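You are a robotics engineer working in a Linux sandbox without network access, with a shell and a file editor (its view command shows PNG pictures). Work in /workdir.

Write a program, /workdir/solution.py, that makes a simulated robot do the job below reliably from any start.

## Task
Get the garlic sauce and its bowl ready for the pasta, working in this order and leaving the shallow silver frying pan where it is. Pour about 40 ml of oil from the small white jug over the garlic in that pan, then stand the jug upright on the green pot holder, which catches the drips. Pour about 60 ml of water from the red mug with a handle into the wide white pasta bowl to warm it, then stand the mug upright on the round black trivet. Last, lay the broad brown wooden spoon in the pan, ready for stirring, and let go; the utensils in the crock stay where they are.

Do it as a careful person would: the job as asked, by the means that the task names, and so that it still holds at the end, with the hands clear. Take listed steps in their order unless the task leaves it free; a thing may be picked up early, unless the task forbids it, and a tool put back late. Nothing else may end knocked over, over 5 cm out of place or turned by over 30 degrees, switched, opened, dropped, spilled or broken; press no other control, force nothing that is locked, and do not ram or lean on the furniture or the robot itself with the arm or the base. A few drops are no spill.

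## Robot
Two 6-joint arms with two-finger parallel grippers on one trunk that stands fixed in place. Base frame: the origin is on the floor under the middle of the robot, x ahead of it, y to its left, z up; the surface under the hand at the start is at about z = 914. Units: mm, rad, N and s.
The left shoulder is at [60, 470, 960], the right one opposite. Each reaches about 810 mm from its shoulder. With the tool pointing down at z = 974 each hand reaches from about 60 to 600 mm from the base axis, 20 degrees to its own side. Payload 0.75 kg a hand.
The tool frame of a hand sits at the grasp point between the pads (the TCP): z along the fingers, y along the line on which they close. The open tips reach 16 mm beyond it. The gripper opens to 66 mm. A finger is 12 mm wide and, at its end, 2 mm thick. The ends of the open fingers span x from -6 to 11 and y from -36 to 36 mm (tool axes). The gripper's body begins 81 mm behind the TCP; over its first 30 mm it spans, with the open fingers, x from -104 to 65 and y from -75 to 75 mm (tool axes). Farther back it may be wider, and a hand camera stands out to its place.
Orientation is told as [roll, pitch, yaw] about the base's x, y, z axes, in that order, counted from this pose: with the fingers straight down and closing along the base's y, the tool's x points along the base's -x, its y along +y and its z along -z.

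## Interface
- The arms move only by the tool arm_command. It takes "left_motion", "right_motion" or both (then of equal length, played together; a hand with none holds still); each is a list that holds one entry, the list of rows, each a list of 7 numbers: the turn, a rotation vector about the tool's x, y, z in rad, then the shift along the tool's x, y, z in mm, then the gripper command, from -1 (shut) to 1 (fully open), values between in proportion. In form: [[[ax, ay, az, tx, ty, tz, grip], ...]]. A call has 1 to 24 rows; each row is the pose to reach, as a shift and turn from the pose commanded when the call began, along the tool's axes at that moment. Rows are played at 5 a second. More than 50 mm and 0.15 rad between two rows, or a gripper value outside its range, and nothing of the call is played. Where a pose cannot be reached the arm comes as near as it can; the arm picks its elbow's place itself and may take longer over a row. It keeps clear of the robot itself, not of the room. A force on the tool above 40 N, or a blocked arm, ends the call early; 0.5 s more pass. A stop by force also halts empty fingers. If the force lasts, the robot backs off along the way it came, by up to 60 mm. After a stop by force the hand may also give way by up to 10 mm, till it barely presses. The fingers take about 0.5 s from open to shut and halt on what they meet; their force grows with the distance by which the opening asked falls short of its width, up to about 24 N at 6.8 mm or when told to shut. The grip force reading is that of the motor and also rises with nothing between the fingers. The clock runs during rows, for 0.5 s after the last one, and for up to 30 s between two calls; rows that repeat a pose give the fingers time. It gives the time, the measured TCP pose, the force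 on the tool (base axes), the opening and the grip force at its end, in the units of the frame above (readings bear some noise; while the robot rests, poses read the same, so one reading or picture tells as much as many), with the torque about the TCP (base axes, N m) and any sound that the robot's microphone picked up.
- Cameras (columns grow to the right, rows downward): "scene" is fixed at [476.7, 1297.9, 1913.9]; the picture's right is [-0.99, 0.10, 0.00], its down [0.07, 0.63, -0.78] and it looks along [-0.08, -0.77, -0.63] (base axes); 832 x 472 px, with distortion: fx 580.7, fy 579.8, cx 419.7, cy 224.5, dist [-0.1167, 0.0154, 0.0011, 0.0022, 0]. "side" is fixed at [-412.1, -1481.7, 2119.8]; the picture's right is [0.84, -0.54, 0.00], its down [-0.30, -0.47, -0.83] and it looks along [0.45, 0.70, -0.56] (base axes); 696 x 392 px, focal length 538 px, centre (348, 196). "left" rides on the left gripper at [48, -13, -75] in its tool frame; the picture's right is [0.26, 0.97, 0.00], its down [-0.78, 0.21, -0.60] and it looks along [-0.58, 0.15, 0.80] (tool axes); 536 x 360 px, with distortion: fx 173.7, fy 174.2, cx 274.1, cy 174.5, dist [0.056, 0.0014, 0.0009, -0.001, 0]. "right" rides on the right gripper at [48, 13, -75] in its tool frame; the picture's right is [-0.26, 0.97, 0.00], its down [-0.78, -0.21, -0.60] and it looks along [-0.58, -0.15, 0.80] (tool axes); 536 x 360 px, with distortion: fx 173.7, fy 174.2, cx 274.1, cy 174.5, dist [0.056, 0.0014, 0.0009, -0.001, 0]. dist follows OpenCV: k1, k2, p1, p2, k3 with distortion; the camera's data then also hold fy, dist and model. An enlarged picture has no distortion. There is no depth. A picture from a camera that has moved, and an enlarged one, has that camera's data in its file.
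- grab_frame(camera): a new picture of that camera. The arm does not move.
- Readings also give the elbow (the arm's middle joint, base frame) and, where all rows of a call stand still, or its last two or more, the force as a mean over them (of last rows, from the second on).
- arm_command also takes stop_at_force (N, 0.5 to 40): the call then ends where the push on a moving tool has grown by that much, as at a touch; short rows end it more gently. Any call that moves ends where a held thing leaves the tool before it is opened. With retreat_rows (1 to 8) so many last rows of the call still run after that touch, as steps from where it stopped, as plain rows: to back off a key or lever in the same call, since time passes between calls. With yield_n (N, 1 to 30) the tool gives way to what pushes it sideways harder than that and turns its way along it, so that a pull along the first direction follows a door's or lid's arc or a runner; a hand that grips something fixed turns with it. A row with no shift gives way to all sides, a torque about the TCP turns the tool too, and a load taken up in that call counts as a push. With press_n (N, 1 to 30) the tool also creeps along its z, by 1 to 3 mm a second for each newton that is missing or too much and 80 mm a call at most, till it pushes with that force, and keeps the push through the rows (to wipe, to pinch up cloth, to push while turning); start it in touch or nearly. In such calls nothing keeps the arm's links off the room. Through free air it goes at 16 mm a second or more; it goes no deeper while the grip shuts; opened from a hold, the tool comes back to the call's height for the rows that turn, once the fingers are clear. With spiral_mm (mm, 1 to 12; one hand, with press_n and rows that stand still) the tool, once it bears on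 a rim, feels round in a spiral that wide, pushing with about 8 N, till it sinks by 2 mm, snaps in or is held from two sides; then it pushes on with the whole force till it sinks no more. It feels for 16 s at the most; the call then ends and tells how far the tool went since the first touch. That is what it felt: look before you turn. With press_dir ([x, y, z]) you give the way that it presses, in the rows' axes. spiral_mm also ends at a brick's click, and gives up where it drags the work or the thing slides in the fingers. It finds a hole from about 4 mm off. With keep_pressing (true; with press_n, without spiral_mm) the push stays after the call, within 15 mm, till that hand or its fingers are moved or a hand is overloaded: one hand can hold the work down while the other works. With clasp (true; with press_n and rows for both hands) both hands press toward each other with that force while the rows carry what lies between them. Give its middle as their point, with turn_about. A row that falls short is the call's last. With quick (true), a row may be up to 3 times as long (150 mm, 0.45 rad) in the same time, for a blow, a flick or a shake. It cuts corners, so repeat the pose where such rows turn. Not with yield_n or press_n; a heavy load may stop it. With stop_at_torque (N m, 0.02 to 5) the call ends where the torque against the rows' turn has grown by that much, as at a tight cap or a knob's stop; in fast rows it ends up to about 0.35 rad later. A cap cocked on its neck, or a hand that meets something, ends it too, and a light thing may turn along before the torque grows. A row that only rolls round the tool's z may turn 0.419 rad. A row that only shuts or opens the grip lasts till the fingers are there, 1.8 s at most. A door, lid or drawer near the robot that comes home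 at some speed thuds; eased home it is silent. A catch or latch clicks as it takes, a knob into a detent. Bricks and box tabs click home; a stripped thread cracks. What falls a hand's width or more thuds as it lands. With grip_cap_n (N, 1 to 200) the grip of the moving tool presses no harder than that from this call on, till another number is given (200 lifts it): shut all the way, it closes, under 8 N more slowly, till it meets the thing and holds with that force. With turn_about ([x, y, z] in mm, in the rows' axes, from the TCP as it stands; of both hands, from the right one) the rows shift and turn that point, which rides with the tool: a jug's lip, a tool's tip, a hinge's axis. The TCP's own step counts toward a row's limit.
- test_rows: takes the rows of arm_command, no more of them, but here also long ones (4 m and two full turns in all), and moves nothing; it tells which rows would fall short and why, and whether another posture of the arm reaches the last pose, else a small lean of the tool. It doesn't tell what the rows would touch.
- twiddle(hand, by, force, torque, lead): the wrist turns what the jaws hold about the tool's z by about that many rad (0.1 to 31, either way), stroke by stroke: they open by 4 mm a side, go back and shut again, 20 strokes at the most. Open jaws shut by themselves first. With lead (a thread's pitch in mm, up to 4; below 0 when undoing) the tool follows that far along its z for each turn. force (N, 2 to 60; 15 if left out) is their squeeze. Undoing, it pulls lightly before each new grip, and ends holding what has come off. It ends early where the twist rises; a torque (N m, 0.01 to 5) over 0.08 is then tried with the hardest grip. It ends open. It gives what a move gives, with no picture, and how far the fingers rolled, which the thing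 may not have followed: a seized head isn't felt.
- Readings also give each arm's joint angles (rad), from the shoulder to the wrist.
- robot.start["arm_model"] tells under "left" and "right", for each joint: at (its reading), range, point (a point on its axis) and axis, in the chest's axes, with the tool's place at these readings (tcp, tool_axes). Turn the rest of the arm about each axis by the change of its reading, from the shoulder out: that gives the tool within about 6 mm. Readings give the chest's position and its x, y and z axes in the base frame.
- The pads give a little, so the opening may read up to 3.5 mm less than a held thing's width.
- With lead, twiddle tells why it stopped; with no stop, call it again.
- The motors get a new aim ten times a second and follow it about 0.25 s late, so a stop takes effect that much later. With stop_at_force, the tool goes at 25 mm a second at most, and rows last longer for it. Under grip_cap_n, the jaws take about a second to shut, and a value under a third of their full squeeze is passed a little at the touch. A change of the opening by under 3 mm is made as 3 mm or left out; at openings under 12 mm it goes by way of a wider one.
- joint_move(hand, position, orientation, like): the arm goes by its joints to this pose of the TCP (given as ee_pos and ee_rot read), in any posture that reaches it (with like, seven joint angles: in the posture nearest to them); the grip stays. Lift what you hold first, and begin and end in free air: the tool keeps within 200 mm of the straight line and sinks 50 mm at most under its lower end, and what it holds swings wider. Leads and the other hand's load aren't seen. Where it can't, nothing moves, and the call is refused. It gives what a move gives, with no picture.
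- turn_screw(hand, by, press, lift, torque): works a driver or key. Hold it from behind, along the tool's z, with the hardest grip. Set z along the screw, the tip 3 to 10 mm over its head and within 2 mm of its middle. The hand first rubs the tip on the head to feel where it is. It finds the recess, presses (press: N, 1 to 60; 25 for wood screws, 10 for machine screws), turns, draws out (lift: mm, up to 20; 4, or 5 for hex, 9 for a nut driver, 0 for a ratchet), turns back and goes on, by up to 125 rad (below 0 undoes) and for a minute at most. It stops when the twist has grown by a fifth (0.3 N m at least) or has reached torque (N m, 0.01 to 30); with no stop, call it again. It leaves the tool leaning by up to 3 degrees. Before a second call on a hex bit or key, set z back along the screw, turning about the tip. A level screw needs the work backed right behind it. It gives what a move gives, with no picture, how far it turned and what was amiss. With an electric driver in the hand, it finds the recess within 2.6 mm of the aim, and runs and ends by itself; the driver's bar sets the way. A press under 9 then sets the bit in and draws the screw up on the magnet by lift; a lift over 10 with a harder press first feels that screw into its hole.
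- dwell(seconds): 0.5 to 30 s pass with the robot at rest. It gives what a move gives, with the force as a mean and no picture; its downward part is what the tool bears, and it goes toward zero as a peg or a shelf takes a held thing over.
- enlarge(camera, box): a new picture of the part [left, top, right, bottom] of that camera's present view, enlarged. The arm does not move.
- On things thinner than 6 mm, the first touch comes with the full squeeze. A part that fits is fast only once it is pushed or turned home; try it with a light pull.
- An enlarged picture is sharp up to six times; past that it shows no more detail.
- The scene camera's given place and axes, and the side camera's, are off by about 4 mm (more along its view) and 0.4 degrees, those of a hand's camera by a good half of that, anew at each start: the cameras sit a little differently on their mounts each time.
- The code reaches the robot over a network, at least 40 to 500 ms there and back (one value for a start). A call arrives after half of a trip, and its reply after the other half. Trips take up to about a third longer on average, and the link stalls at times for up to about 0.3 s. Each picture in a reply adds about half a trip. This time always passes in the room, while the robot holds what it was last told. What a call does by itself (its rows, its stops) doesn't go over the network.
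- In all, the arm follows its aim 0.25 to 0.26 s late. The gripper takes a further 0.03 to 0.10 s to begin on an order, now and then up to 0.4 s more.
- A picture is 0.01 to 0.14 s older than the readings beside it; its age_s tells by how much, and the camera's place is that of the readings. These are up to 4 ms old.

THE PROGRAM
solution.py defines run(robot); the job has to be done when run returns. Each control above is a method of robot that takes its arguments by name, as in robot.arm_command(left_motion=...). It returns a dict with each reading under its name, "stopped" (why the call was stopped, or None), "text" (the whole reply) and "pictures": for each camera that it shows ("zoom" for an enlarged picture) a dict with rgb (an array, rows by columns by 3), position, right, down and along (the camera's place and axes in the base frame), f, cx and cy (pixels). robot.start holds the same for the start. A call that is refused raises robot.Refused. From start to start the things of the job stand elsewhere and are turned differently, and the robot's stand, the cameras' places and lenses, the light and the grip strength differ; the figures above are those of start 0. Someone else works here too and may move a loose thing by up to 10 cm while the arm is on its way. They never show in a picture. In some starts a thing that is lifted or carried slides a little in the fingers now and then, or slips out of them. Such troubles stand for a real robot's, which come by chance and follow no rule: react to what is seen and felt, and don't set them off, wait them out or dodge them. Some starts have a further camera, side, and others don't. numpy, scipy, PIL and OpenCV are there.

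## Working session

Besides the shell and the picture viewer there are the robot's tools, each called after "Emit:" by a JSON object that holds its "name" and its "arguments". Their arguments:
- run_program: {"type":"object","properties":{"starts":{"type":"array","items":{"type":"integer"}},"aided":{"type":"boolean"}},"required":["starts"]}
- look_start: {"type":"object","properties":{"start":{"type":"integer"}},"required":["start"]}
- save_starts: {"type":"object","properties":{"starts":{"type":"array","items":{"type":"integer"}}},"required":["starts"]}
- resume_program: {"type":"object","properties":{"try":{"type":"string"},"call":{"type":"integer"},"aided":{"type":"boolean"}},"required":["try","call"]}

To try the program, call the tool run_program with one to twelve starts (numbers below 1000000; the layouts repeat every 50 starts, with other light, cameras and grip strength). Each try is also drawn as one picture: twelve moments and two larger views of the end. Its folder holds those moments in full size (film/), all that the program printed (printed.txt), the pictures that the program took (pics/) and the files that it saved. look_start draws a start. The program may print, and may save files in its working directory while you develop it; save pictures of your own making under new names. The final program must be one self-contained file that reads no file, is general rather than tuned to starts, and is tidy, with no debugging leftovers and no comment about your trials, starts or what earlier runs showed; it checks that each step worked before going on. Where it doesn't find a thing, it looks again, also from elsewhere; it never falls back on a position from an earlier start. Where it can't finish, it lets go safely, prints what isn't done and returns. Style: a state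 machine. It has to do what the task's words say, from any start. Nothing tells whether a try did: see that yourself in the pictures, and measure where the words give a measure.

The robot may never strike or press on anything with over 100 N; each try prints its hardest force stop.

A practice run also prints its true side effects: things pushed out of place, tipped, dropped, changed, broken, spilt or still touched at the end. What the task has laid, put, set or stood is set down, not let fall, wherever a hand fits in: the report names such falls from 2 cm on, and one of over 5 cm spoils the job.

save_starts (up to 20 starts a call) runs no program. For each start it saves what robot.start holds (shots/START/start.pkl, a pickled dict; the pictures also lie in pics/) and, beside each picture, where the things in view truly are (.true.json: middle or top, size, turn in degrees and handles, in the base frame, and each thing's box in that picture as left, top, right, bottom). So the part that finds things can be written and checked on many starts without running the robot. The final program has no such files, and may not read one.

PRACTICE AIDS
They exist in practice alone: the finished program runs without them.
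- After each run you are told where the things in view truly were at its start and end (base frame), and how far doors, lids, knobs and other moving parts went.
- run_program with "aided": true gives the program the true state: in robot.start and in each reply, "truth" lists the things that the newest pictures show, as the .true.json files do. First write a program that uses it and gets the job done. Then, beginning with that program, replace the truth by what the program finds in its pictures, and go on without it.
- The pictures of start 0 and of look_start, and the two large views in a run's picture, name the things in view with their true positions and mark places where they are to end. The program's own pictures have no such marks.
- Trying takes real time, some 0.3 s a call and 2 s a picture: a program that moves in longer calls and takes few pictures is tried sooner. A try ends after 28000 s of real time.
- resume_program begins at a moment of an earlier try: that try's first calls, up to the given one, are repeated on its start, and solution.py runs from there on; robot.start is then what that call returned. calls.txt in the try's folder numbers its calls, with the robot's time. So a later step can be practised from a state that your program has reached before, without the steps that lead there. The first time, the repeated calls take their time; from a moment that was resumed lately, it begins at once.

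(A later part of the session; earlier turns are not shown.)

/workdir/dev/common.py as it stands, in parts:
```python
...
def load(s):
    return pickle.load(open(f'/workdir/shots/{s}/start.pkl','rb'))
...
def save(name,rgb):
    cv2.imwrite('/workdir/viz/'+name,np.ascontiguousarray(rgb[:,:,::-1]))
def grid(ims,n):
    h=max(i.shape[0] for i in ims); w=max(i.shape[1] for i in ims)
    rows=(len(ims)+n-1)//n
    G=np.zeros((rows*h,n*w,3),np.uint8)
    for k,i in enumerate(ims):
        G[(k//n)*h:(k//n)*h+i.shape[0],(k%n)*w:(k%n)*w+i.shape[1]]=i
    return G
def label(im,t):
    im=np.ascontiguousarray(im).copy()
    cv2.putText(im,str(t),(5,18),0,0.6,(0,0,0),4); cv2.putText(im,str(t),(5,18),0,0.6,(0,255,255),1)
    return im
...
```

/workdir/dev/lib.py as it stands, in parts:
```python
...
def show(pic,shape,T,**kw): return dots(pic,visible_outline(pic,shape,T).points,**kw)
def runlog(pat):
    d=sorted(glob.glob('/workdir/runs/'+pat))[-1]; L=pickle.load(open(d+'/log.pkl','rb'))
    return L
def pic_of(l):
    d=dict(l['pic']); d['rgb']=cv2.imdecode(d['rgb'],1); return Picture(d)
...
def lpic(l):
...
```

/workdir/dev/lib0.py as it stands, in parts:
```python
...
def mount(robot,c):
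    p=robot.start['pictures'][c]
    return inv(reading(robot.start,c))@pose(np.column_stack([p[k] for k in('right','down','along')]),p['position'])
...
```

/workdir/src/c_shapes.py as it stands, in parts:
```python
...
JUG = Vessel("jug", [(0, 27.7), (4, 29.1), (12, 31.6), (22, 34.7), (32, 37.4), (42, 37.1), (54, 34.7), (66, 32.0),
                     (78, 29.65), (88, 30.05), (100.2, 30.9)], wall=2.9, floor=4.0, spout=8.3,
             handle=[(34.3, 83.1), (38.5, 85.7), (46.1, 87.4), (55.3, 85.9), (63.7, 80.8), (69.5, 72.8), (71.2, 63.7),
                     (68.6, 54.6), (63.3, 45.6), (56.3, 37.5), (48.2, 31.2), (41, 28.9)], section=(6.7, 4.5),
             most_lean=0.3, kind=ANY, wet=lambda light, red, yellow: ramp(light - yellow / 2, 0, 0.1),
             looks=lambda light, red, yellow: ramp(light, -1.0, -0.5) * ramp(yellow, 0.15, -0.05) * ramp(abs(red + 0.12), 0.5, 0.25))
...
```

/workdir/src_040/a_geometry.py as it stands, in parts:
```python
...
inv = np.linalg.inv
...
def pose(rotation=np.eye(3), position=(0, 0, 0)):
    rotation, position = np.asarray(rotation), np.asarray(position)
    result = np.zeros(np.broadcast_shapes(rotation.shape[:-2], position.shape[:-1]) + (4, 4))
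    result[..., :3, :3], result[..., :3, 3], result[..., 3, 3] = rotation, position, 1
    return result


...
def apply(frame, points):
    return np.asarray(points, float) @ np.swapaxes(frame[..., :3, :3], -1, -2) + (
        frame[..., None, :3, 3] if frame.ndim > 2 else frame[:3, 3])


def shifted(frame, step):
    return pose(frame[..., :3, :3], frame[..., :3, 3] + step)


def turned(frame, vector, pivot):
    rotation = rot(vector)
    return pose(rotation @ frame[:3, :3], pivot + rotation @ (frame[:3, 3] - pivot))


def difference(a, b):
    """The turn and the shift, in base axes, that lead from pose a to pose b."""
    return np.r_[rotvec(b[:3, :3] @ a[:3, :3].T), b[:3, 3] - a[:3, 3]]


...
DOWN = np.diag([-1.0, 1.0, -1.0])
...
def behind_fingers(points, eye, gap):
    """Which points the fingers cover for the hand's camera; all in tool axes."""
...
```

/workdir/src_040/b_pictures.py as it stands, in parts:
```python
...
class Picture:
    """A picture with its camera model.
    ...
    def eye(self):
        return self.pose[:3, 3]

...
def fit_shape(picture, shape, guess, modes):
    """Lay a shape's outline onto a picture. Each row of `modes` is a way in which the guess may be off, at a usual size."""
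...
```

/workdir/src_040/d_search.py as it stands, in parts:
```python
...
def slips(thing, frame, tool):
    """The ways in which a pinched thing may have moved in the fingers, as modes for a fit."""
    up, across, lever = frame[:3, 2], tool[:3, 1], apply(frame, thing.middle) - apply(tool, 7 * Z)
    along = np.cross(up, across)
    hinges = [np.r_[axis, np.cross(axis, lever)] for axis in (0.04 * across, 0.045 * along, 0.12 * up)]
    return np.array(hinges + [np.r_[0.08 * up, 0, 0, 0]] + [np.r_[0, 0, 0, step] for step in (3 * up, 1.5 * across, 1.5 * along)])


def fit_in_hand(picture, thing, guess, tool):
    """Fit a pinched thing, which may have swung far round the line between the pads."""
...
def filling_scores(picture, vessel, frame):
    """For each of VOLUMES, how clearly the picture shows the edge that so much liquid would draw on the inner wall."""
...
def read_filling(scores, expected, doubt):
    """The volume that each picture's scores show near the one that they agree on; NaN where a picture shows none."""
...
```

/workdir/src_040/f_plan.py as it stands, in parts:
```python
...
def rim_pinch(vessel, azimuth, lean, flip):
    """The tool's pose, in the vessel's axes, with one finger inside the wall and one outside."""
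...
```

```bash
cd /workdir; grep -e sweep -e CAP -e PEAK -e ' plan' runs/041*/notes.txt | cut -c1-130
```

```text
  9   16 plan 1 0 7.808  left az   53 lean 0.17 sight 2.8 lip  155 head  156 spot [448. -71. 997.] rise 50 pull 210 place [395. 33
  9   17 plan 0.5 0 7.056  left az   53 lean 0.17 sight 2.8 lip  155 head  156 spot [448. -71. 997.] rise 50 pull 210 place [395. 
 16   19 plan 1 0 3.39  left az   53 lean 0.16 sight 2.8 lip  155 head -144 spot [572. 429. 978.] rise 20 pull  70 place [395. 331
 20   20 sweep 45 tilt 0.24 93.0 0.536 #18
 21   21 sweep 55 tilt 0.55 93.0 0.594 #20
 22   21 sweep 62 tilt 0.74 90.5 0.548 #22
 23   21 sweep 68 tilt 0.88 89.5 0.558 #24
 24   22 sweep 74 tilt 0.98 89.0 0.475 #26
 25   22 sweep 79 tilt 1.05 87.0 0.489 #28
 26   23 sweep 84 tilt 1.10 82.5 0.485 #30
 30   24 PEAK 79.304 78.3 
 31   24 CAP 33.715 
 32   24 sweep 84 tilt 1.31 39.0 0.226 #36
 33   25 sweep 79 tilt 1.31 36.5 0.284 #38
 34   25 sweep 74 tilt 1.28 39.5 0.238 #40
 35   26 sweep 68 tilt 1.19 41.0 0.477 #42
 36   26 sweep 62 tilt 1.09 41.0 0.539 #44
 37   26 sweep 55 tilt 0.94 45.5 0.485 #46
 38   27 sweep 45 tilt 0.66 48.0 0.498 #48
```

Emit:
{"name": "run_program", "arguments": {"starts": [1,5,9,12,16,18], "aided": true}}

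```text
start 1: the program ran to its end; ended at 121 s after 86 calls; force stops 0; side effects: milk jug tipped; spilled 41 ml or g; milk jug is still touched; something was spilt; picture: runs/042_start1/film.png
truly, at the start (base frame, mm): milk jug middle [332.0, 148.0, 964.0], turned -6.0 degrees; frying pan middle [379.0, -192.0, 978.0], turned -118.0 degrees; pot holder middle [360.0, 330.0, 920.0], turned -90.0 degrees; mug middle [479.0, 153.0, 961.0], turned 156.0 degrees; pasta bowl middle [360.0, 678.0, 936.0], turned -31.0 degrees; trivet middle [560.0, 330.0, 923.0], turned -90.0 degrees; wooden spoon middle [538.0, -494.0, 943.0], turned -90.0 degrees; burner grate middle [422.0, -538.0, 922.0], turned -90.0 degrees; front right burner knob middle [253.0, -519.0, 838.0], turned to 0.0 degrees (shut 0.0, open 165.0); back right burner knob middle [253.0, -619.0, 838.0], turned to 0.0 degrees (shut 0.0, open 165.0); oven knob middle [253.0, -317.0, 838.0], turned to 0.0 degrees (shut 0.0, open 265.0); stock pot lid middle [649.0, -538.0, 1094.0], turned 0.0 degrees; stock pot middle [649.0, -538.0, 1003.0], turned 0.0 degrees; back left burner knob middle [253.0, -15.0, 838.0], turned to 0.0 degrees (shut 0.0, open 165.0); burner grate middle [646.0, -538.0, 922.0], turned 90.0 degrees; spoon rest middle [661.0, -348.0, 930.0], turned -1.0 degrees
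truly, at the end (base frame, mm): milk jug middle [561.0, 484.0, 1042.0], turned 36.0 degrees; frying pan middle [379.0, -192.0, 978.0], turned -118.0 degrees; pot holder middle [360.0, 330.0, 920.0], turned -90.0 degrees; mug middle [479.0, 153.0, 961.0], turned 156.0 degrees; pasta bowl middle [360.0, 678.0, 936.0], turned -31.0 degrees; trivet middle [560.0, 330.0, 923.0], turned -90.0 degrees; wooden spoon middle [538.0, -494.0, 943.0], turned -90.0 degrees; fettuccine nest middle [703.0, 425.0, 937.0], turned 10.0 degrees; blue plate middle [750.0, 425.0, 922.0], turned -90.0 degrees; garlic bulb middle [695.0, 650.0, 952.0], turned -90.0 degrees; fettuccine nest middle [773.0, 466.0, 937.0], turned -40.0 degrees; fettuccine nest middle [773.0, 384.0, 937.0], turned -90.0 degrees; chopping board middle [647.0, 660.0, 920.0], turned -87.0 degrees; salt shaker middle [720.0, 275.0, 958.0], turned -90.0 degrees; top drawer middle [552.0, 371.0, 785.0], slid to 0.0 (shut 0.0, open 575.0); lemon middle [660.0, 760.0, 954.0], turned -60.0 degrees
truly, parts that move: front right burner knob turns from 0 (shut) to 165 (open) degrees: 0 at the start, 0 to 0 on the way, 0 at the end; back right burner knob turns from 0 (shut) to 165 (open) degrees: 0 at the start, 0 to 0 on the way, 0 at the end; oven knob turns from 0 (shut) to 265 (open) degrees: 0 at the start, 0 to 0 on the way, 0 at the end; back left burner knob turns from 0 (shut) to 165 (open) degrees: 0 at the start, 0 to 0 on the way, 0 at the end; front left burner knob turns from 0 (shut) to 165 (open) degrees: 0 at the start, 0 to 0 on the way, 0 at the end; top drawer slides from 0 (shut) to 575 (open) mm: 0 at the start, 0 to 0 on the way, 0 at the end
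RES 78.83536000000001 27.835360000000016 34.250571853824
Not done: 0 of 40 ml of oil are in the phantom.
Not done: the jug is not known to rest on the pot holder.

start 5: the program ran to its end; ended at 136 s after 88 calls; force stops 0; side effects: milk jug tipped; spilled 48 ml or g; milk jug is still touched; something was spilt; picture: runs/042_start5/film.png
truly, at the start (base frame, mm): milk jug middle [404.0, 170.0, 964.0], turned 160.0 degrees; frying pan middle [429.0, -192.0, 978.0], turned -118.0 degrees; pot holder middle [410.0, 330.0, 920.0], turned -90.0 degrees; mug middle [530.0, 152.0, 961.0], turned -90.0 degrees; pasta bowl middle [416.0, 565.0, 936.0], turned 1.0 degrees; trivet middle [610.0, 330.0, 923.0], turned -90.0 degrees; wooden spoon middle [588.0, -494.0, 943.0], turned -90.0 degrees; burner grate middle [472.0, -538.0, 922.0], turned -90.0 degrees; front right burner knob middle [303.0, -519.0, 838.0], turned to 0.0 degrees (shut 0.0, open 165.0); back right burner knob middle [303.0, -619.0, 838.0], turned to 0.0 degrees (shut 0.0, open 165.0); oven knob middle [303.0, -317.0, 838.0], turned to 0.0 degrees (shut 0.0, open 265.0); back left burner knob middle [303.0, -15.0, 838.0], turned to 0.0 degrees (shut 0.0, open 165.0); stock pot lid middle [699.0, -538.0, 1094.0], turned 0.0 degrees; burner grate middle [472.0, -100.0, 922.0], turned -90.0 degrees; stock pot middle [699.0, -538.0, 1003.0], turned 0.0 degrees
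truly, at the end (base frame, mm): milk jug middle [590.0, 484.0, 1045.0], turned 83.0 degrees; frying pan middle [429.0, -192.0, 978.0], turned -118.0 degrees; pot holder middle [410.0, 330.0, 920.0], turned -90.0 degrees; mug middle [530.0, 152.0, 961.0], turned -90.0 degrees; pasta bowl middle [416.0, 565.0, 936.0], turned 1.0 degrees; trivet middle [610.0, 330.0, 923.0], turned -90.0 degrees; wooden spoon middle [588.0, -494.0, 943.0], turned -90.0 degrees; fettuccine nest middle [753.0, 425.0, 937.0], turned 10.0 degrees; blue plate middle [800.0, 425.0, 922.0], turned -90.0 degrees; fettuccine nest middle [823.0, 466.0, 937.0], turned -40.0 degrees; garlic bulb middle [745.0, 650.0, 952.0], turned -90.0 degrees; fettuccine nest middle [823.0, 384.0, 937.0], turned -90.0 degrees; salt shaker middle [770.0, 275.0, 958.0], turned -90.0 degrees; chopping board middle [697.0, 660.0, 920.0], turned -87.0 degrees; top drawer middle [602.0, 371.0, 785.0], slid to 0.0 (shut 0.0, open 575.0); lemon middle [710.0, 760.0, 954.0], turned -60.0 degrees
truly, parts that move: front right burner knob turns from 0 (shut) to 165 (open) degrees: 0 at the start, 0 to 0 on the way, 0 at the end; back right burner knob turns from 0 (shut) to 165 (open) degrees: 0 at the start, 0 to 0 on the way, 0 at the end; oven knob turns from 0 (shut) to 265 (open) degrees: 0 at the start, 0 to 0 on the way, 0 at the end; back left burner knob turns from 0 (shut) to 165 (open) degrees: 0 at the start, 0 to 0 on the way, 0 at the end; front left burner knob turns from 0 (shut) to 165 (open) degrees: 0 at the start, 0 to 0 on the way, 0 at the end; top drawer slides from 0 (shut) to 575 (open) mm: 0 at the start, 0 to 0 on the way, 0 at the end
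RES 92.60079999999999 41.60079999999999 44.97764355072
Not done: 0 of 40 ml of oil are in the phantom.
Not done: the jug is not known to rest on the pot holder.

start 9: the program ran to its end; ended at 116 s after 85 calls; force stops 0; side effects: milk jug tipped; spilled 51 ml or g; milk jug is still touched; something was spilt; picture: runs/042_start9/film.png
truly, at the start (base frame, mm): milk jug middle [353.0, 206.0, 964.0], turned -22.0 degrees; frying pan middle [379.0, -142.0, 978.0], turned -118.0 degrees; pot holder middle [360.0, 380.0, 920.0], turned -90.0 degrees; mug middle [554.0, 222.0, 961.0], turned -3.0 degrees; pasta bowl middle [367.0, 651.0, 936.0], turned 163.0 degrees; trivet middle [560.0, 380.0, 923.0], turned -90.0 degrees; wooden spoon middle [538.0, -444.0, 943.0], turned -90.0 degrees; burner grate middle [422.0, -488.0, 922.0], turned -90.0 degrees; front right burner knob middle [253.0, -469.0, 838.0], turned to 0.0 degrees (shut 0.0, open 165.0); back right burner knob middle [253.0, -569.0, 838.0], turned to 0.0 degrees (shut 0.0, open 165.0); stock pot lid middle [649.0, -488.0, 1094.0], turned 0.0 degrees; oven knob middle [253.0, -267.0, 838.0], turned to 0.0 degrees (shut 0.0, open 265.0); stock pot middle [649.0, -488.0, 1003.0], turned 0.0 degrees; burner grate middle [646.0, -488.0, 922.0], turned 90.0 degrees; back left burner knob middle [253.0, 35.0, 838.0], turned to 0.0 degrees (shut 0.0, open 165.0); spoon rest middle [661.0, -298.0, 930.0], turned -1.0 degrees
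truly, at the end (base frame, mm): milk jug middle [538.0, 436.0, 1040.0], turned -98.0 degrees; frying pan middle [379.0, -142.0, 978.0], turned -118.0 degrees; pot holder middle [360.0, 380.0, 920.0], turned -90.0 degrees; mug middle [554.0, 222.0, 961.0], turned -3.0 degrees; pasta bowl middle [367.0, 651.0, 936.0], turned 163.0 degrees; trivet middle [560.0, 380.0, 923.0], turned -90.0 degrees; wooden spoon middle [538.0, -444.0, 943.0], turned -90.0 degrees; fettuccine nest middle [703.0, 475.0, 937.0], turned 10.0 degrees; salt shaker middle [720.0, 325.0, 958.0], turned -90.0 degrees; blue plate middle [750.0, 475.0, 922.0], turned -90.0 degrees; fettuccine nest middle [773.0, 434.0, 937.0], turned -90.0 degrees; fettuccine nest middle [773.0, 516.0, 937.0], turned -40.0 degrees; top drawer middle [552.0, 421.0, 785.0], slid to 0.0 (shut 0.0, open 575.0); garlic bulb middle [695.0, 700.0, 952.0], turned -90.0 degrees; garlic dish middle [670.0, 200.0, 937.0], turned -90.0 degrees; chopping board middle [647.0, 710.0, 920.0], turned -87.0 degrees
truly, parts that move: front right burner knob turns from 0 (shut) to 165 (open) degrees: 0 at the start, 0 to 0 on the way, 0 at the end; back right burner knob turns from 0 (shut) to 165 (open) degrees: 0 at the start, 0 to 0 on the way, 0 at the end; oven knob turns from 0 (shut) to 265 (open) degrees: 0 at the start, 0 to 0 on the way, 0 at the end; back left burner knob turns from 0 (shut) to 165 (open) degrees: 0 at the start, 0 to 0 on the way, 0 at the end; top drawer slides from 0 (shut) to 575 (open) mm: 0 at the start, 0 to 0 on the way, 0 at the end; front left burner knob turns from 0 (shut) to 165 (open) degrees: 0 at the start, 0 to 0 on the way, 0 at the end
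RES 78.639616 27.639616000000014 31.4174447468544
Not done: 0 of 40 ml of oil are in the phantom.
Not done: the jug is not known to rest on the pot holder.

start 12: the program ran to its end; ended at 144 s after 87 calls; force stops 0; side effects: milk jug tipped; spilled 43 ml or g; milk jug is still touched; something was spilt; picture: runs/042_start12/film.png
truly, at the start (base frame, mm): milk jug middle [403.0, 198.0, 964.0], turned 164.0 degrees; frying pan middle [479.0, -142.0, 978.0], turned -118.0 degrees; pot holder middle [460.0, 380.0, 920.0], turned -90.0 degrees; mug middle [589.0, 209.0, 961.0], turned 100.0 degrees; pasta bowl middle [498.0, 722.0, 936.0], turned 5.0 degrees; trivet middle [660.0, 380.0, 923.0], turned -90.0 degrees; wooden spoon middle [638.0, -444.0, 943.0], turned -90.0 degrees; burner grate middle [522.0, -488.0, 922.0], turned -90.0 degrees; front right burner knob middle [353.0, -469.0, 838.0], turned to 0.0 degrees (shut 0.0, open 165.0); back right burner knob middle [353.0, -569.0, 838.0], turned to 0.0 degrees (shut 0.0, open 165.0); oven knob middle [353.0, -267.0, 838.0], turned to 0.0 degrees (shut 0.0, open 265.0); back left burner knob middle [353.0, 35.0, 838.0], turned to 0.0 degrees (shut 0.0, open 165.0)
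truly, at the end (base frame, mm): milk jug middle [631.0, 520.0, 1044.0], turned 14.0 degrees; frying pan middle [479.0, -142.0, 978.0], turned -118.0 degrees; pot holder middle [460.0, 380.0, 920.0], turned -90.0 degrees; mug middle [589.0, 209.0, 961.0], turned 100.0 degrees; pasta bowl middle [498.0, 722.0, 936.0], turned 5.0 degrees; trivet middle [660.0, 380.0, 923.0], turned -90.0 degrees; wooden spoon middle [638.0, -444.0, 943.0], turned -90.0 degrees; fettuccine nest middle [803.0, 475.0, 937.0], turned 10.0 degrees; blue plate middle [850.0, 475.0, 922.0], turned -90.0 degrees; garlic bulb middle [795.0, 700.0, 952.0], turned -90.0 degrees; fettuccine nest middle [873.0, 516.0, 937.0], turned -40.0 degrees; chopping board middle [747.0, 710.0, 920.0], turned -87.0 degrees; fettuccine nest middle [873.0, 434.0, 937.0], turned -90.0 degrees; salt shaker middle [820.0, 325.0, 958.0], turned -90.0 degrees; top drawer middle [652.0, 421.0, 785.0], slid to 0.0 (shut 0.0, open 575.0); lemon middle [760.0, 810.0, 954.0], turned -60.0 degrees
truly, parts that move: front right burner knob turns from 0 (shut) to 165 (open) degrees: 0 at the start, 0 to 0 on the way, 0 at the end; back right burner knob turns from 0 (shut) to 165 (open) degrees: 0 at the start, 0 to 0 on the way, 0 at the end; oven knob turns from 0 (shut) to 265 (open) degrees: 0 at the start, 0 to 0 on the way, 0 at the end; back left burner knob turns from 0 (shut) to 165 (open) degrees: 0 at the start, 0 to 0 on the way, 0 at the end; front left burner knob turns from 0 (shut) to 165 (open) degrees: 0 at the start, 0 to 0 on the way, 0 at the end; top drawer slides from 0 (shut) to 575 (open) mm: 0 at the start, 0 to 0 on the way, 0 at the end
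RES 86.6586496 35.658649600000025 44.30063113150464
Not done: 0 of 40 ml of oil are in the phantom.
Not done: the jug is not known to rest on the pot holder.

start 16: the program did not end by itself; ended at 1405 s after 1067 calls; force stops 0; side effects: milk jug tipped; spilled 28 ml or g; something was spilt; picture: runs/042_start16/film.png
truly, at the start (base frame, mm): milk jug middle [340.0, 99.0, 964.0], turned 157.0 degrees; frying pan middle [379.0, -242.0, 978.0], turned -118.0 degrees; pot holder middle [360.0, 280.0, 920.0], turned -90.0 degrees; mug middle [469.0, 106.0, 961.0], turned -84.0 degrees; pasta bowl middle [390.0, 601.0, 936.0], turned -79.0 degrees; trivet middle [560.0, 280.0, 923.0], turned -90.0 degrees; wooden spoon middle [538.0, -544.0, 943.0], turned -90.0 degrees; burner grate middle [422.0, -588.0, 922.0], turned -90.0 degrees; front right burner knob middle [253.0, -569.0, 838.0], turned to 0.0 degrees (shut 0.0, open 165.0); oven knob middle [253.0, -367.0, 838.0], turned to 0.0 degrees (shut 0.0, open 265.0); stock pot lid middle [649.0, -588.0, 1094.0], turned 0.0 degrees; back right burner knob middle [253.0, -669.0, 838.0], turned to 0.0 degrees (shut 0.0, open 165.0); stock pot middle [649.0, -588.0, 1003.0], turned 0.0 degrees; burner grate middle [422.0, -150.0, 922.0], turned -90.0 degrees; spoon rest middle [661.0, -398.0, 930.0], turned -1.0 degrees; back left burner knob middle [253.0, -65.0, 838.0], turned to 0.0 degrees (shut 0.0, open 165.0)
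truly, at the end (base frame, mm): milk jug middle [637.0, 504.0, 947.0], turned 133.0 degrees; frying pan middle [379.0, -242.0, 978.0], turned -118.0 degrees; pot holder middle [360.0, 280.0, 920.0], turned -90.0 degrees; mug middle [469.0, 106.0, 961.0], turned -84.0 degrees; pasta bowl middle [390.0, 601.0, 936.0], turned -79.0 degrees; trivet middle [560.0, 280.0, 923.0], turned -90.0 degrees; wooden spoon middle [538.0, -544.0, 943.0], turned -90.0 degrees; back left burner knob middle [253.0, -65.0, 838.0], turned to 0.0 degrees (shut 0.0, open 165.0); burner grate middle [422.0, -588.0, 922.0], turned -90.0 degrees
truly, parts that move: front right burner knob turns from 0 (shut) to 165 (open) degrees: 0 at the start, 0 to 0 on the way, 0 at the end; oven knob turns from 0 (shut) to 265 (open) degrees: 0 at the start, 0 to 0 on the way, 0 at the end; back right burner knob turns from 0 (shut) to 165 (open) degrees: 0 at the start, 0 to 0 on the way, 0 at the end; back left burner knob turns from 0 (shut) to 165 (open) degrees: 0 at the start, 0 to 0 on the way, 0 at the end; front left burner knob turns from 0 (shut) to 165 (open) degrees: 0 at the start, 0 to 0 on the way, 0 at the end; top drawer slides from 0 (shut) to 575 (open) mm: 0 at the start, 0 to 0 on the way, 0 at the end
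GAUGE: the left arm stopped in row 6 (left hand): the held thing left the tool; the commanded pose is now the measured one
SURVEY: the jug was not found
SURVEY: the jug was not found
SURVEY: the jug was not found
SURVEY: the jug was not found
SURVEY: the jug was not found
SURVEY: the jug was not found

start 18: the program ran to its end; ended at 151 s after 104 calls; force stops 0; side effects: milk jug tipped; spilled 41 ml or g; milk jug is still touched; something was spilt; picture: runs/042_start18/film.png
truly, at the start (base frame, mm): milk jug middle [411.0, 175.0, 964.0], turned 170.0 degrees; frying pan middle [429.0, -192.0, 978.0], turned -118.0 degrees; pot holder middle [407.0, 372.0, 920.0], turned -3.0 degrees; mug middle [558.0, 157.0, 961.0], turned -152.0 degrees; pasta bowl middle [409.0, 631.0, 936.0], turned 93.0 degrees; trivet middle [610.0, 330.0, 923.0], turned -90.0 degrees; wooden spoon middle [588.0, -494.0, 943.0], turned -90.0 degrees; burner grate middle [472.0, -538.0, 922.0], turned -90.0 degrees; front right burner knob middle [303.0, -519.0, 838.0], turned to 0.0 degrees (shut 0.0, open 165.0); back right burner knob middle [303.0, -619.0, 838.0], turned to 0.0 degrees (shut 0.0, open 165.0); oven knob middle [303.0, -317.0, 838.0], turned to 0.0 degrees (shut 0.0, open 265.0); stock pot lid middle [699.0, -538.0, 1094.0], turned 0.0 degrees; back left burner knob middle [303.0, -15.0, 838.0], turned to 0.0 degrees (shut 0.0, open 165.0); stock pot middle [699.0, -538.0, 1003.0], turned 0.0 degrees; burner grate middle [472.0, -100.0, 922.0], turned -90.0 degrees
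truly, at the end (base frame, mm): milk jug middle [591.0, 485.0, 1044.0], turned 38.0 degrees; frying pan middle [429.0, -192.0, 978.0], turned -118.0 degrees; pot holder middle [407.0, 372.0, 920.0], turned -3.0 degrees; mug middle [558.0, 157.0, 961.0], turned -152.0 degrees; pasta bowl middle [409.0, 631.0, 936.0], turned 93.0 degrees; trivet middle [610.0, 330.0, 923.0], turned -90.0 degrees; wooden spoon middle [588.0, -494.0, 943.0], turned -90.0 degrees; fettuccine nest middle [753.0, 425.0, 937.0], turned 10.0 degrees; garlic bulb middle [745.0, 650.0, 952.0], turned -90.0 degrees; blue plate middle [800.0, 425.0, 922.0], turned -90.0 degrees; fettuccine nest middle [823.0, 466.0, 937.0], turned -40.0 degrees; chopping board middle [697.0, 660.0, 920.0], turned -87.0 degrees; fettuccine nest middle [823.0, 384.0, 937.0], turned -90.0 degrees; salt shaker middle [770.0, 275.0, 958.0], turned -90.0 degrees; lemon middle [710.0, 760.0, 954.0], turned -60.0 degrees; garlic dish middle [720.0, 150.0, 937.0], turned -90.0 degrees
truly, parts that move: front right burner knob turns from 0 (shut) to 165 (open) degrees: 0 at the start, 0 to 0 on the way, 0 at the end; back right burner knob turns from 0 (shut) to 165 (open) degrees: 0 at the start, 0 to 0 on the way, 0 at the end; oven knob turns from 0 (shut) to 265 (open) degrees: 0 at the start, 0 to 0 on the way, 0 at the end; back left burner knob turns from 0 (shut) to 165 (open) degrees: 0 at the start, 0 to 0 on the way, 0 at the end; front left burner knob turns from 0 (shut) to 165 (open) degrees: 0 at the start, 0 to 0 on the way, 0 at the end
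TAKE: the left arm stopped in row 9 (left hand): the held thing left the tool; the commanded pose is now the measured one
RES 88.688224 37.68822400000003 44.333410965504
Not done: 0 of 40 ml of oil are in the phantom.
Not done: the jug is not known to rest on the pot holder.
```

```bash
cd /workdir; tail -3 runs/042_start16/calls.txt | cut -c1-200; tail -3 runs/042_start16/printed.txt; ls runs/042_start16; for s in 1 5 9 12 18; do echo "s$s" $(grep -e sweep -e CAP -e PEAK runs/042_start$s/notes.txt | awk '$3=="sweep"{printf "%s:%s(%.1f) ",$4,$7,$8} $3=="PEAK"{printf "| peak %s %s ",$4,$5} $3=="CAP"{printf "cap %.0f | ",$4}'); done; grep -e 'in hand' -e ' plan' -e gap -e sweep runs/042_start16/notes.txt | head -20 | cut -c1-170;  grep -e 'in hand' -e ' plan' -e gap -e STATE runs/042_start18/notes.txt | head -22 | cut -c1-170
```

```text
1065 1401.6 s enlarge
1066 1403.0 s enlarge
1067 1404.4 s enlarge
SURVEY: the jug was not found
SURVEY: the jug was not found
SURVEY: the jug was not found
calls.txt
film
film.png
notes.txt
pics
printed.txt
solution.py
s1 45:82.5(0.5) 55:84.5(0.5) 62:75.0(0.4) 68:79.0(0.4) 74:79.0(0.4) 79:82.0(0.3) 84:77.5(0.3) | peak 81.216 80.306 cap 28 | 84:35.0(0.2) 79:34.5(0.3) 74:33.5(0.3) 68:33.5(0.3) 62:35.5(0.3) 55:37.0(0.4) 45:33.0(0.3)
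s5 45:97.5(0.4) 55:95.5(0.4) 62:94.5(0.4) 68:96.0(0.2) 74:nan(0.1) 79:nan(0.2) 84:90.5(0.2) | peak 76.927 76.036 cap 42 | 84:36.5(0.2) 79:45.0(0.3) 74:45.5(0.3) 68:41.0(0.3) 62:42.0(0.3) 55:45.5(0.3) 45:45.5(0.3)
s9 45:92.5(0.5) 55:102.0(0.4) 62:86.0(0.5) 68:82.0(0.4) 74:79.5(0.5) 79:78.0(0.5) 84:78.0(0.5) | peak 80.909 79.857 cap 28 | 84:26.0(0.6) 79:25.0(0.5) 74:29.0(0.5) 68:33.0(0.6) 62:26.5(0.6) 55:29.5(0.7) 45:33.0(0.6)
s12 45:91.0(0.4) 55:89.5(0.5) 62:88.0(0.6) 68:89.0(0.5) 74:92.0(0.3) 79:88.0(0.3) 84:85.0(0.3) | peak 78.692 78.03 cap 36 | 84:41.0(0.4) 79:38.5(0.4) 74:35.5(0.4) 68:36.5(0.4) 62:37.5(0.4) 55:46.0(0.4) 45:45.5(0.5)
s18 45:93.5(0.6) 55:93.5(0.6) 62:95.0(0.5) 68:97.5(0.4) 74:nan(0.2) 79:96.5(0.2) 84:83.5(0.3) | peak 78.064 77.544 cap 38 | 84:43.5(0.4) 79:42.0(0.4) 74:41.5(0.4) 68:40.5(0.3) 62:38.5(0.3) 55:nan(0.2) 45:47.5(0.4)
  9   17 plan 1 0 11.771  left az  -38 lean 0.17 sight 6.5 lip -170 head   84 spot [392. -92. 997.] rise 50 pull 210 place [348. 285. 926.] 
  9   18 plan 0.5 0 6.582  left az  -52 lean 0.17 sight 2.0 lip -157 head  156 spot [392. -92. 997.] rise 20 pull 210 place [348. 285. 926.] 
 15   20 gap 4.8 
 15   20 in hand support 0.46 [1.15 2.11 2.87] tip [ 16.14 -22.6   79.65] tilt 2.4 gap 4.8 #14
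 16   21 in hand support 0.22 [-20.97  23.46   4.55] tip [ 17.68 -23.4   81.14] tilt 32.8 gap 4.0 #15
 16   22 plan 1 0 2.725  left az  -53 lean 0.18 sight 2.1 lip -156 head -144 spot [525. 380. 978.] rise 20 pull  70 place [348. 285. 926.] 
 18   23 in hand support 0.21 [-19.59  23.9    2.79] tip [ 17.61 -21.94  79.19] tilt 30.8 gap 4.0 #16
 19   24 in hand support 0.22 [-14.98  13.89  -0.35] tip [ 18.31 -23.87  79.85] tilt 21.4 gap 3.8 #17
 19   24 sweep 45 tilt 0.24 nan 0.156 #18
 20   25 in hand support 0.21 [-15.37  14.05   1.93] tip [ 16.82 -23.    82.  ] tilt 31.9 gap 4.0 #19
 20   25 sweep 55 tilt 0.52 nan 0.08 #20
 21   26 in hand support 0.27 [-20.3   23.37   3.52] tip [ 18.57 -22.35  80.74] tilt 40.4 gap 4.0 #21
 21   26 sweep 62 tilt 0.71 nan 0.049 #22
  0    1 STATE CALIBRATE jug 
  9    3 STATE SURVEY jug 
  9   16 STATE PLAN jug 
  9   17 plan 1 0 7.924  left az  -52 lean 0.17 sight 2.7 lip -157 head  156 spot [437. -50. 997.] rise 50 pull 210 place [407. 359. 926.] 
  9   18 plan 0.5 0 7.168  left az  -52 lean 0.17 sight 2.7 lip -157 head  168 spot [437. -50. 997.] rise 20 pull 210 place [407. 359. 926.] 
  9   18 STATE APPROACH jug 
 11   19 STATE TAKE jug 
 15   20 gap 4.8 
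 15   20 in hand support 0.47 [-0.31  0.15 -2.8 ] tip [ 16.25 -21.61  77.72] tilt 0.5 gap 4.8 #14
 16   20 STATE RECOVER jug 
 17   20 STATE SURVEY jug 
 19   27 STATE PLAN jug 
 19   28 plan 1 0 7.208  left az   38 lean 0.17 sight 2.0 lip  170 head  156 spot [437. -50. 997.] rise 50 pull 210 place [407. 359. 926.] 
 19   28 plan 0.5 0 6.708  left az   38 lean 0.17 sight 2.0 lip  170 head  168 spot [437. -50. 997.] rise 50 pull 210 place [407. 359. 926.] 
 19   28 STATE APPROACH jug 
 21   29 STATE TAKE jug 
 25   30 gap 4.8 
 25   31 in hand support 0.52 [-0.07 -0.13 -1.43] tip [21.91 15.39 78.47] tilt 0.3 gap 4.8 #22
 26   31 in hand support 0.55 [ 0.19 -0.33 -0.74] tip [21.82 15.57 78.24] tilt 0.6 gap 4.8 #23
 26   31 STATE PLAN jug 
 26   31 plan 1 0 1.927  left az   37 lean 0.16 sight 1.3 lip  171 head -108 spot [587. 419. 978.] rise 20 pull  70 place [407. 359. 926.] 
 26   31 STATE CARRY jug 
```

```bash
cd /workdir; ls runs/042_start16/pics | head -30 | tr '\n' ' '; cd dev; python3 - <<'E'
from lib import *
fs=sorted(f for f in glob.glob('/workdir/runs/042_start16/pics/*.png')+glob.glob('/workdir/runs/042_start16/pics/*.jpg'))
print(len(fs))
ims=[]
for f in fs[16:26]:
    im=cv2.imread(f)[...,::-1]; k=400/im.shape[1]; ims.append(label(cv2.resize((255*(im/255.)**.7).astype(np.uint8),None,fx=k,fy=k,interpolation=cv2.INTER_AREA),f.split('/')[-1][:9]))
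L=runlog('042_start18')
for i in (14,15): 
    im=pic_of(L[i]).rgb; k=400/im.shape[1]; ims.append(label(cv2.resize((255*(im/255.)**.7).astype(np.uint8),None,fx=k,fy=k,interpolation=cv2.INTER_AREA),'s18 %d'%i))
save('a.png',grid(ims,4))
E
grep -e 'in hand' -e gap ../runs/042_start12/notes.txt | head -5 | cut -c1-140
```

```text
000_left.json 000_left.png 000_right.json 000_right.png 000_scene.json 000_scene.png 000_side.json 000_side.png 005_left.json 005_left.png 007_left.json 007_left.png 010_left.json 010_left.png 012_left.json 012_left.png 016_left.json 016_left.png 020_scene.json 020_scene.png 021_side.json 021_side.png 022_zoom.json 022_zoom.png 024_zoom.json 024_zoom.png 025_zoom.json 025_zoom.png 026_zoom.json 026_zoom.png 957
 15   20 gap 4.2 
 15   20 in hand support 0.58 [-2.47  2.39  3.32] tip [21.66 17.77 78.12] tilt 3.5 gap 4.2 #14
 16   20 in hand support 0.58 [-0.03 -0.34 -0.48] tip [21.55 17.86 77.69] tilt 3.3 gap 4.2 #15
 19   21 in hand support 0.51 [-0.52  0.7  -0.24] tip [21.42 18.04 78.24] tilt 1.0 gap 4.2 #16
 20   21 in hand support 0.51 [ 0.34 -0.41  0.37] tip [21.65 17.82 77.86] tilt 14.0 gap 4.2 #17
```

View /workdir/viz/a.png

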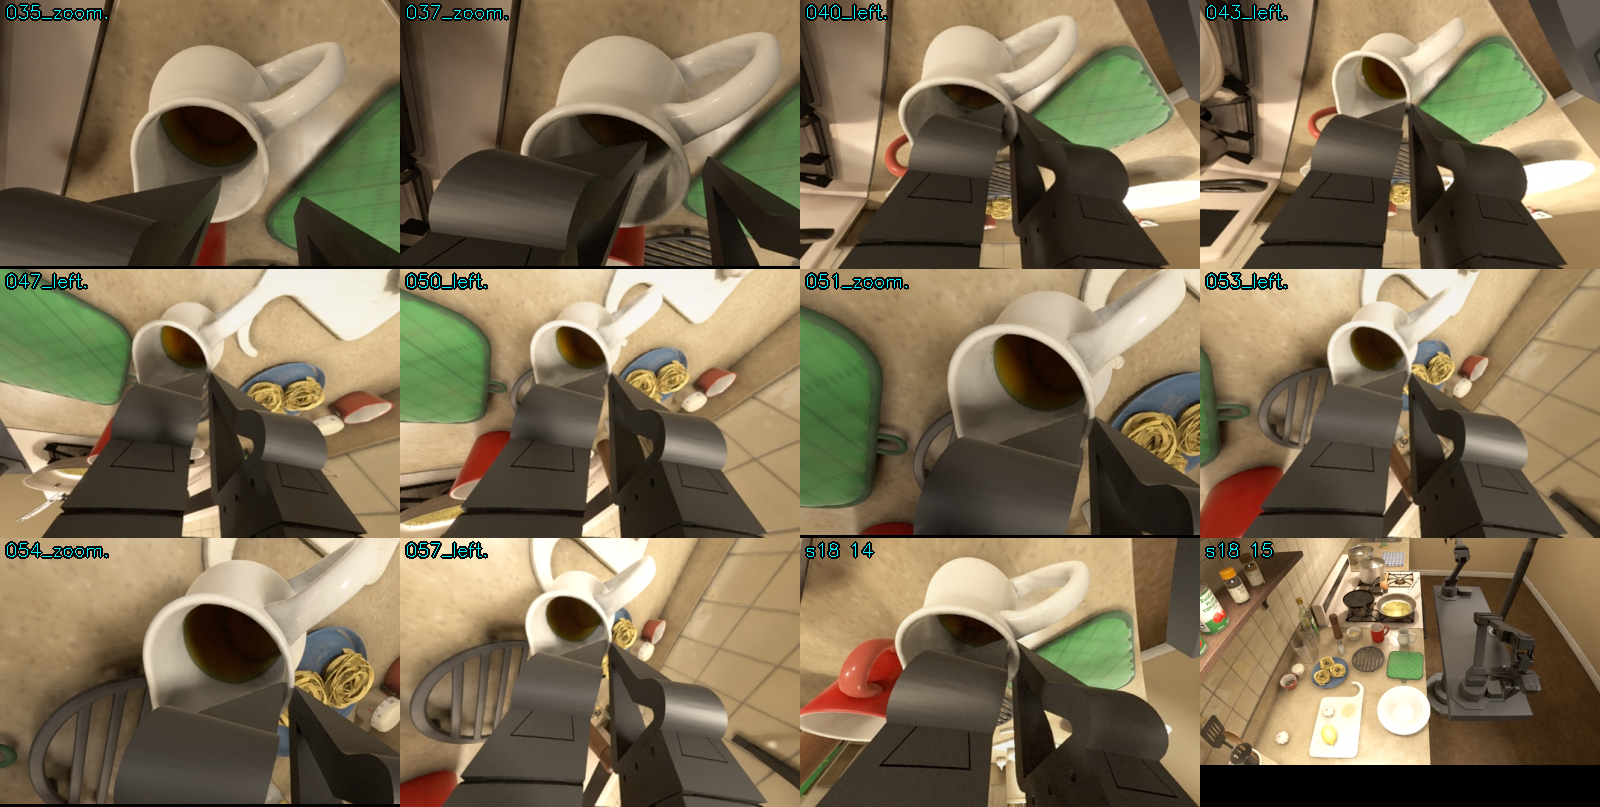

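```bash
cd /workdir/dev; export OMP_NUM_THREADS=1; sed -n '/^def fit_shape/,/for span/p' ../src/b_pictures.py; cat ../runs/042_start16/pics/043_left.json | head -c 600; echo; cat > t53.py <<'E'
from lib import *
import json
def jp(n):
    d=json.load(open('/workdir/runs/042_start16/pics/%03d_left.json'%n)); d['rgb']=cv2.imread('/workdir/runs/042_start16/pics/%03d_left.png'%n)[...,::-1]; return Picture(d)
d0=json.load(open('/workdir/runs/042_start16/pics/000_left.json'))
st=pickle.load(open('/workdir/shots/16/start.pkl','rb'))
rp=pose(Rotation.from_euler("xyz",st['left_ee_rot']).as_matrix()@DOWN,st['left_ee_pos']); mount=inv(rp)@jp(0).pose
def P(n):
    p=jp(n); p.pose=mount.copy(); p.hidden=lambda q: behind_fingers(q,mount[:3,3],4.5); return p
if __name__=='__main__':
  tool=np.eye(4); best=None
  for lean in (.15,-.15):
    for flip in (0,1):
        g=inv(rim_pinch(JUG,np.radians(-60),lean,flip)); f=fit_in_hand(P(40),JUG,g,tool); print(lean,flip,f.support)
        if best is None or f.support>best.support: best=f
  g=best.pose; print(apply(inv(g),7*Z)); ims=[]
  for n in (43,47,50,53,57):
    p=P(n); R=[]; t=time.time()
    up=g[:3,2]; along=np.cross(up,Y)*np.sign(apply(g,JUG.middle)[1])
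    for slide in (0,8,16,24):
        for hinge in (0,.2,-.2):
          for swing in (0,.2,-.2):
            s=turned(shifted(g,-slide*up),swing*Y+hinge*along,7*Z); f=fit_shape(p,JUG,s,slips(JUG,s,tool)); f=fit_shape(p,JUG,f.pose,slips(JUG,f.pose,tool)); R.append((f.support,slide,hinge,swing,f.pose))
    R.sort(key=lambda r:-r[0]); print(n,'%.1fs'%(time.time()-t),[(round(r[0],2),)+r[1:4] for r in R[:8]],apply(inv(R[0][4]),7*Z),difference(g,R[0][4])[:3]*57)
    ims.append(show(p,JUG,R[0][4],k=1))
  save('a.png',grid(ims,3))
E
python3 t53.py | sed 's/np.float64//g'
```

```text
def fit_shape(picture, shape, guess, modes):
    """Lay a shape's outline onto a picture. Each row of `modes` is a way in which the guess may be off, at a usual size."""
    amounts, random = np.zeros(len(modes)), np.random.default_rng(0)

    def placed():
        twist = amounts @ modes
        return shifted(turned(guess, twist[:3], apply(guess, shape.middle)), twist[3:])

    for slack in (16, 8, 4, 2):
        edges = linearised(picture, shape, placed(), modes)
        if edges is None:
            return Fit(guess, 0.0)
        pixels, normals, kinds, slopes = edges
        leverage = norm(slopes, axis=1).mean(0)
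        if slack > 2 and leverage.max() < slack * (1.5 if slack > 8 else 1):
            continue
        width = np.minimum(1, 2.5 * slack / leverage) if amounts.any() else 1
        trials = np.vstack([0 * amounts, random.normal(size=(2500, len(modes))) * width])
        for _ in range(5):
            strength = picture.edge_strength(pixels + np.einsum("nij,kj->kni", slopes, trials), normals, kinds, slack)
            best = trials[np.argsort(0.002 * ((amounts + trials) ** 2).sum(1) - strength.mean(1))[:25]]
            trials = np.vstack([best, np.repeat(best, 20, 0) + random.normal(size=(500, len(modes))) * best.std(0) * 0.5])
        amounts = amounts + best[0]
    for span in (4, 3, 2, 2):
{"position": [295.9, 76.1, 1109.0], "right": [-0.574, 0.8189, 0.0026], "down": [0.5349, 0.3725, 0.7584], "along": [0.6201, 0.4367, -0.6518], "f": 173.7, "cx": 274.1, "cy": 174.5, "fy": 174.2, "dist": [0.056, 0.0014, 0.0009, -0.001, 0], "model": "radial", "age_s": 0.045}
0.15 0 0.13633633633633632
0.15 1 0.344559784698193
-0.15 0 0.10748299319727891
-0.15 1 0.3403870639164757
[ 10.92 -22.88  79.21]
43 7.6s [((0.3), 24, 0.2, 0), ((0.29), 24, 0.2, -0.2), ((0.28), 16, 0.2, -0.2), ((0.26), 24, -0.2, 0.2), ((0.25), 16, -0.2, 0), ((0.25), 24, 0, -0.2), ((0.23), 24, 0.2, 0.2), ((0.23), 8, 0.2, 0)] [ 10.79 -23.77 106.15] [-13.4   -3.99   0.14]
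47 8.0s [((0.36), 24, 0.2, 0), ((0.29), 16, 0.2, 0), ((0.27), 8, 0.2, 0), ((0.27), 24, 0.2, -0.2), ((0.24), 16, 0.2, -0.2), ((0.23), 0, 0.2, -0.2), ((0.22), 24, 0, -0.2), ((0.21), 16, 0, -0.2)] [ 11.15 -23.9  106.65] [-14.    -3.93   0.43]
50 8.1s [((0.33), 24, 0.2, -0.2), ((0.32), 24, 0.2, 0), ((0.31), 16, 0.2, -0.2), ((0.29), 24, 0, -0.2), ((0.27), 16, 0, -0.2), ((0.27), 24, 0.2, 0.2), ((0.26), 8, 0, -0.2), ((0.26), 8, 0.2, -0.2)] [ 12.92 -21.55 103.54] [-12.2  -12.91   8.83]
53 7.6s [((0.38), 24, 0.2, -0.2), ((0.34), 24, 0.2, 0), ((0.3), 16, 0.2, -0.2), ((0.27), 16, 0.2, 0), ((0.26), 8, 0.2, -0.2), ((0.26), 16, 0.2, 0.2), ((0.25), 24, 0, 0), ((0.25), 24, 0.2, 0.2)] [ 14.75 -22.24 102.13] [-12.65 -12.16   9.57]
57 7.6s [((0.4), 24, 0, 0), ((0.4), 24, 0.2, -0.2), ((0.36), 16, 0.2, -0.2), ((0.34), 24, 0.2, 0), ((0.29), 8, 0.2, -0.2), ((0.27), 24, 0, -0.2), ((0.27), 16, 0.2, 0.2), ((0.26), 0, 0.2, 0)] [ 14.72 -20.89 107.44] [-4.45 -6.55 10.01]
```

```bash
cd /workdir/dev; export OMP_NUM_THREADS=1; cat > t54.py <<'E'
from lib import *
TR={'041_start3':43,'042_start1':41,'042_start5':48,'042_start9':51,'042_start12':43,'042_start18':41}
def test(mod):
    v=copy(JUG); v.__dict__.pop('cells',None); mod(v); out=[]
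    for r,tr in TR.items():
        L=[l for l in runlog(r) if l.get('note')=='sweep']; S=[filling_scores(lpic(l),v,l['frame']) for l in L]
        b=read_filling(S[:7],88,20); a=read_filling(S[7:][::-1],45,20); out.append([b-np.nanmedian(b),a-np.nanmedian(a),b-a-tr])
    o=np.array(out); return 'before %s after %s diff %s rms %.1f'%(np.nanmedian(o[:,0],0).round(),np.nanmedian(o[:,1],0).round(),np.nanmedian(o[:,2],0).round(),np.nanmedian(abs(o[:,2]-np.nanmedian(o[:,2],0))))
for w in eval(sys.argv[1]):
    def mod(v): v.wall=w
    print(w,test(mod),flush=True)
E
(python3 t54.py "[2.2,2.9]" & python3 t54.py "[3.6,4.3]"; wait)
```

```text
3.6 before [ 2.  1.  0.  0.  0.  0. -4.] after [ 3.  2. -2. -1. -2.  0.  1.] diff [4. 2. 5. 4. 6. 7. 0.] rms 2.0
2.2 before [ 1.  1.  0.  0. -1.  0. -4.] after [ 4.  3.  0. -1. -1. -0.  1.] diff [5. 3. 6. 8. 4. 5. 3.] rms 2.2
4.3 before [ 1.  0.  0. -0. -0.  0. -2.] after [ 5.  4.  0.  0. -1. -0.  0.] diff [2. 2. 6. 4. 4. 6. 2.] rms 1.5
2.9 before [ 1. -0.  0.  0.  0.  0. -6.] after [ 3.  2. -0. -1. -1.  0.  0.] diff [4. 2. 5. 5. 6. 6. 1.] rms 1.1
```

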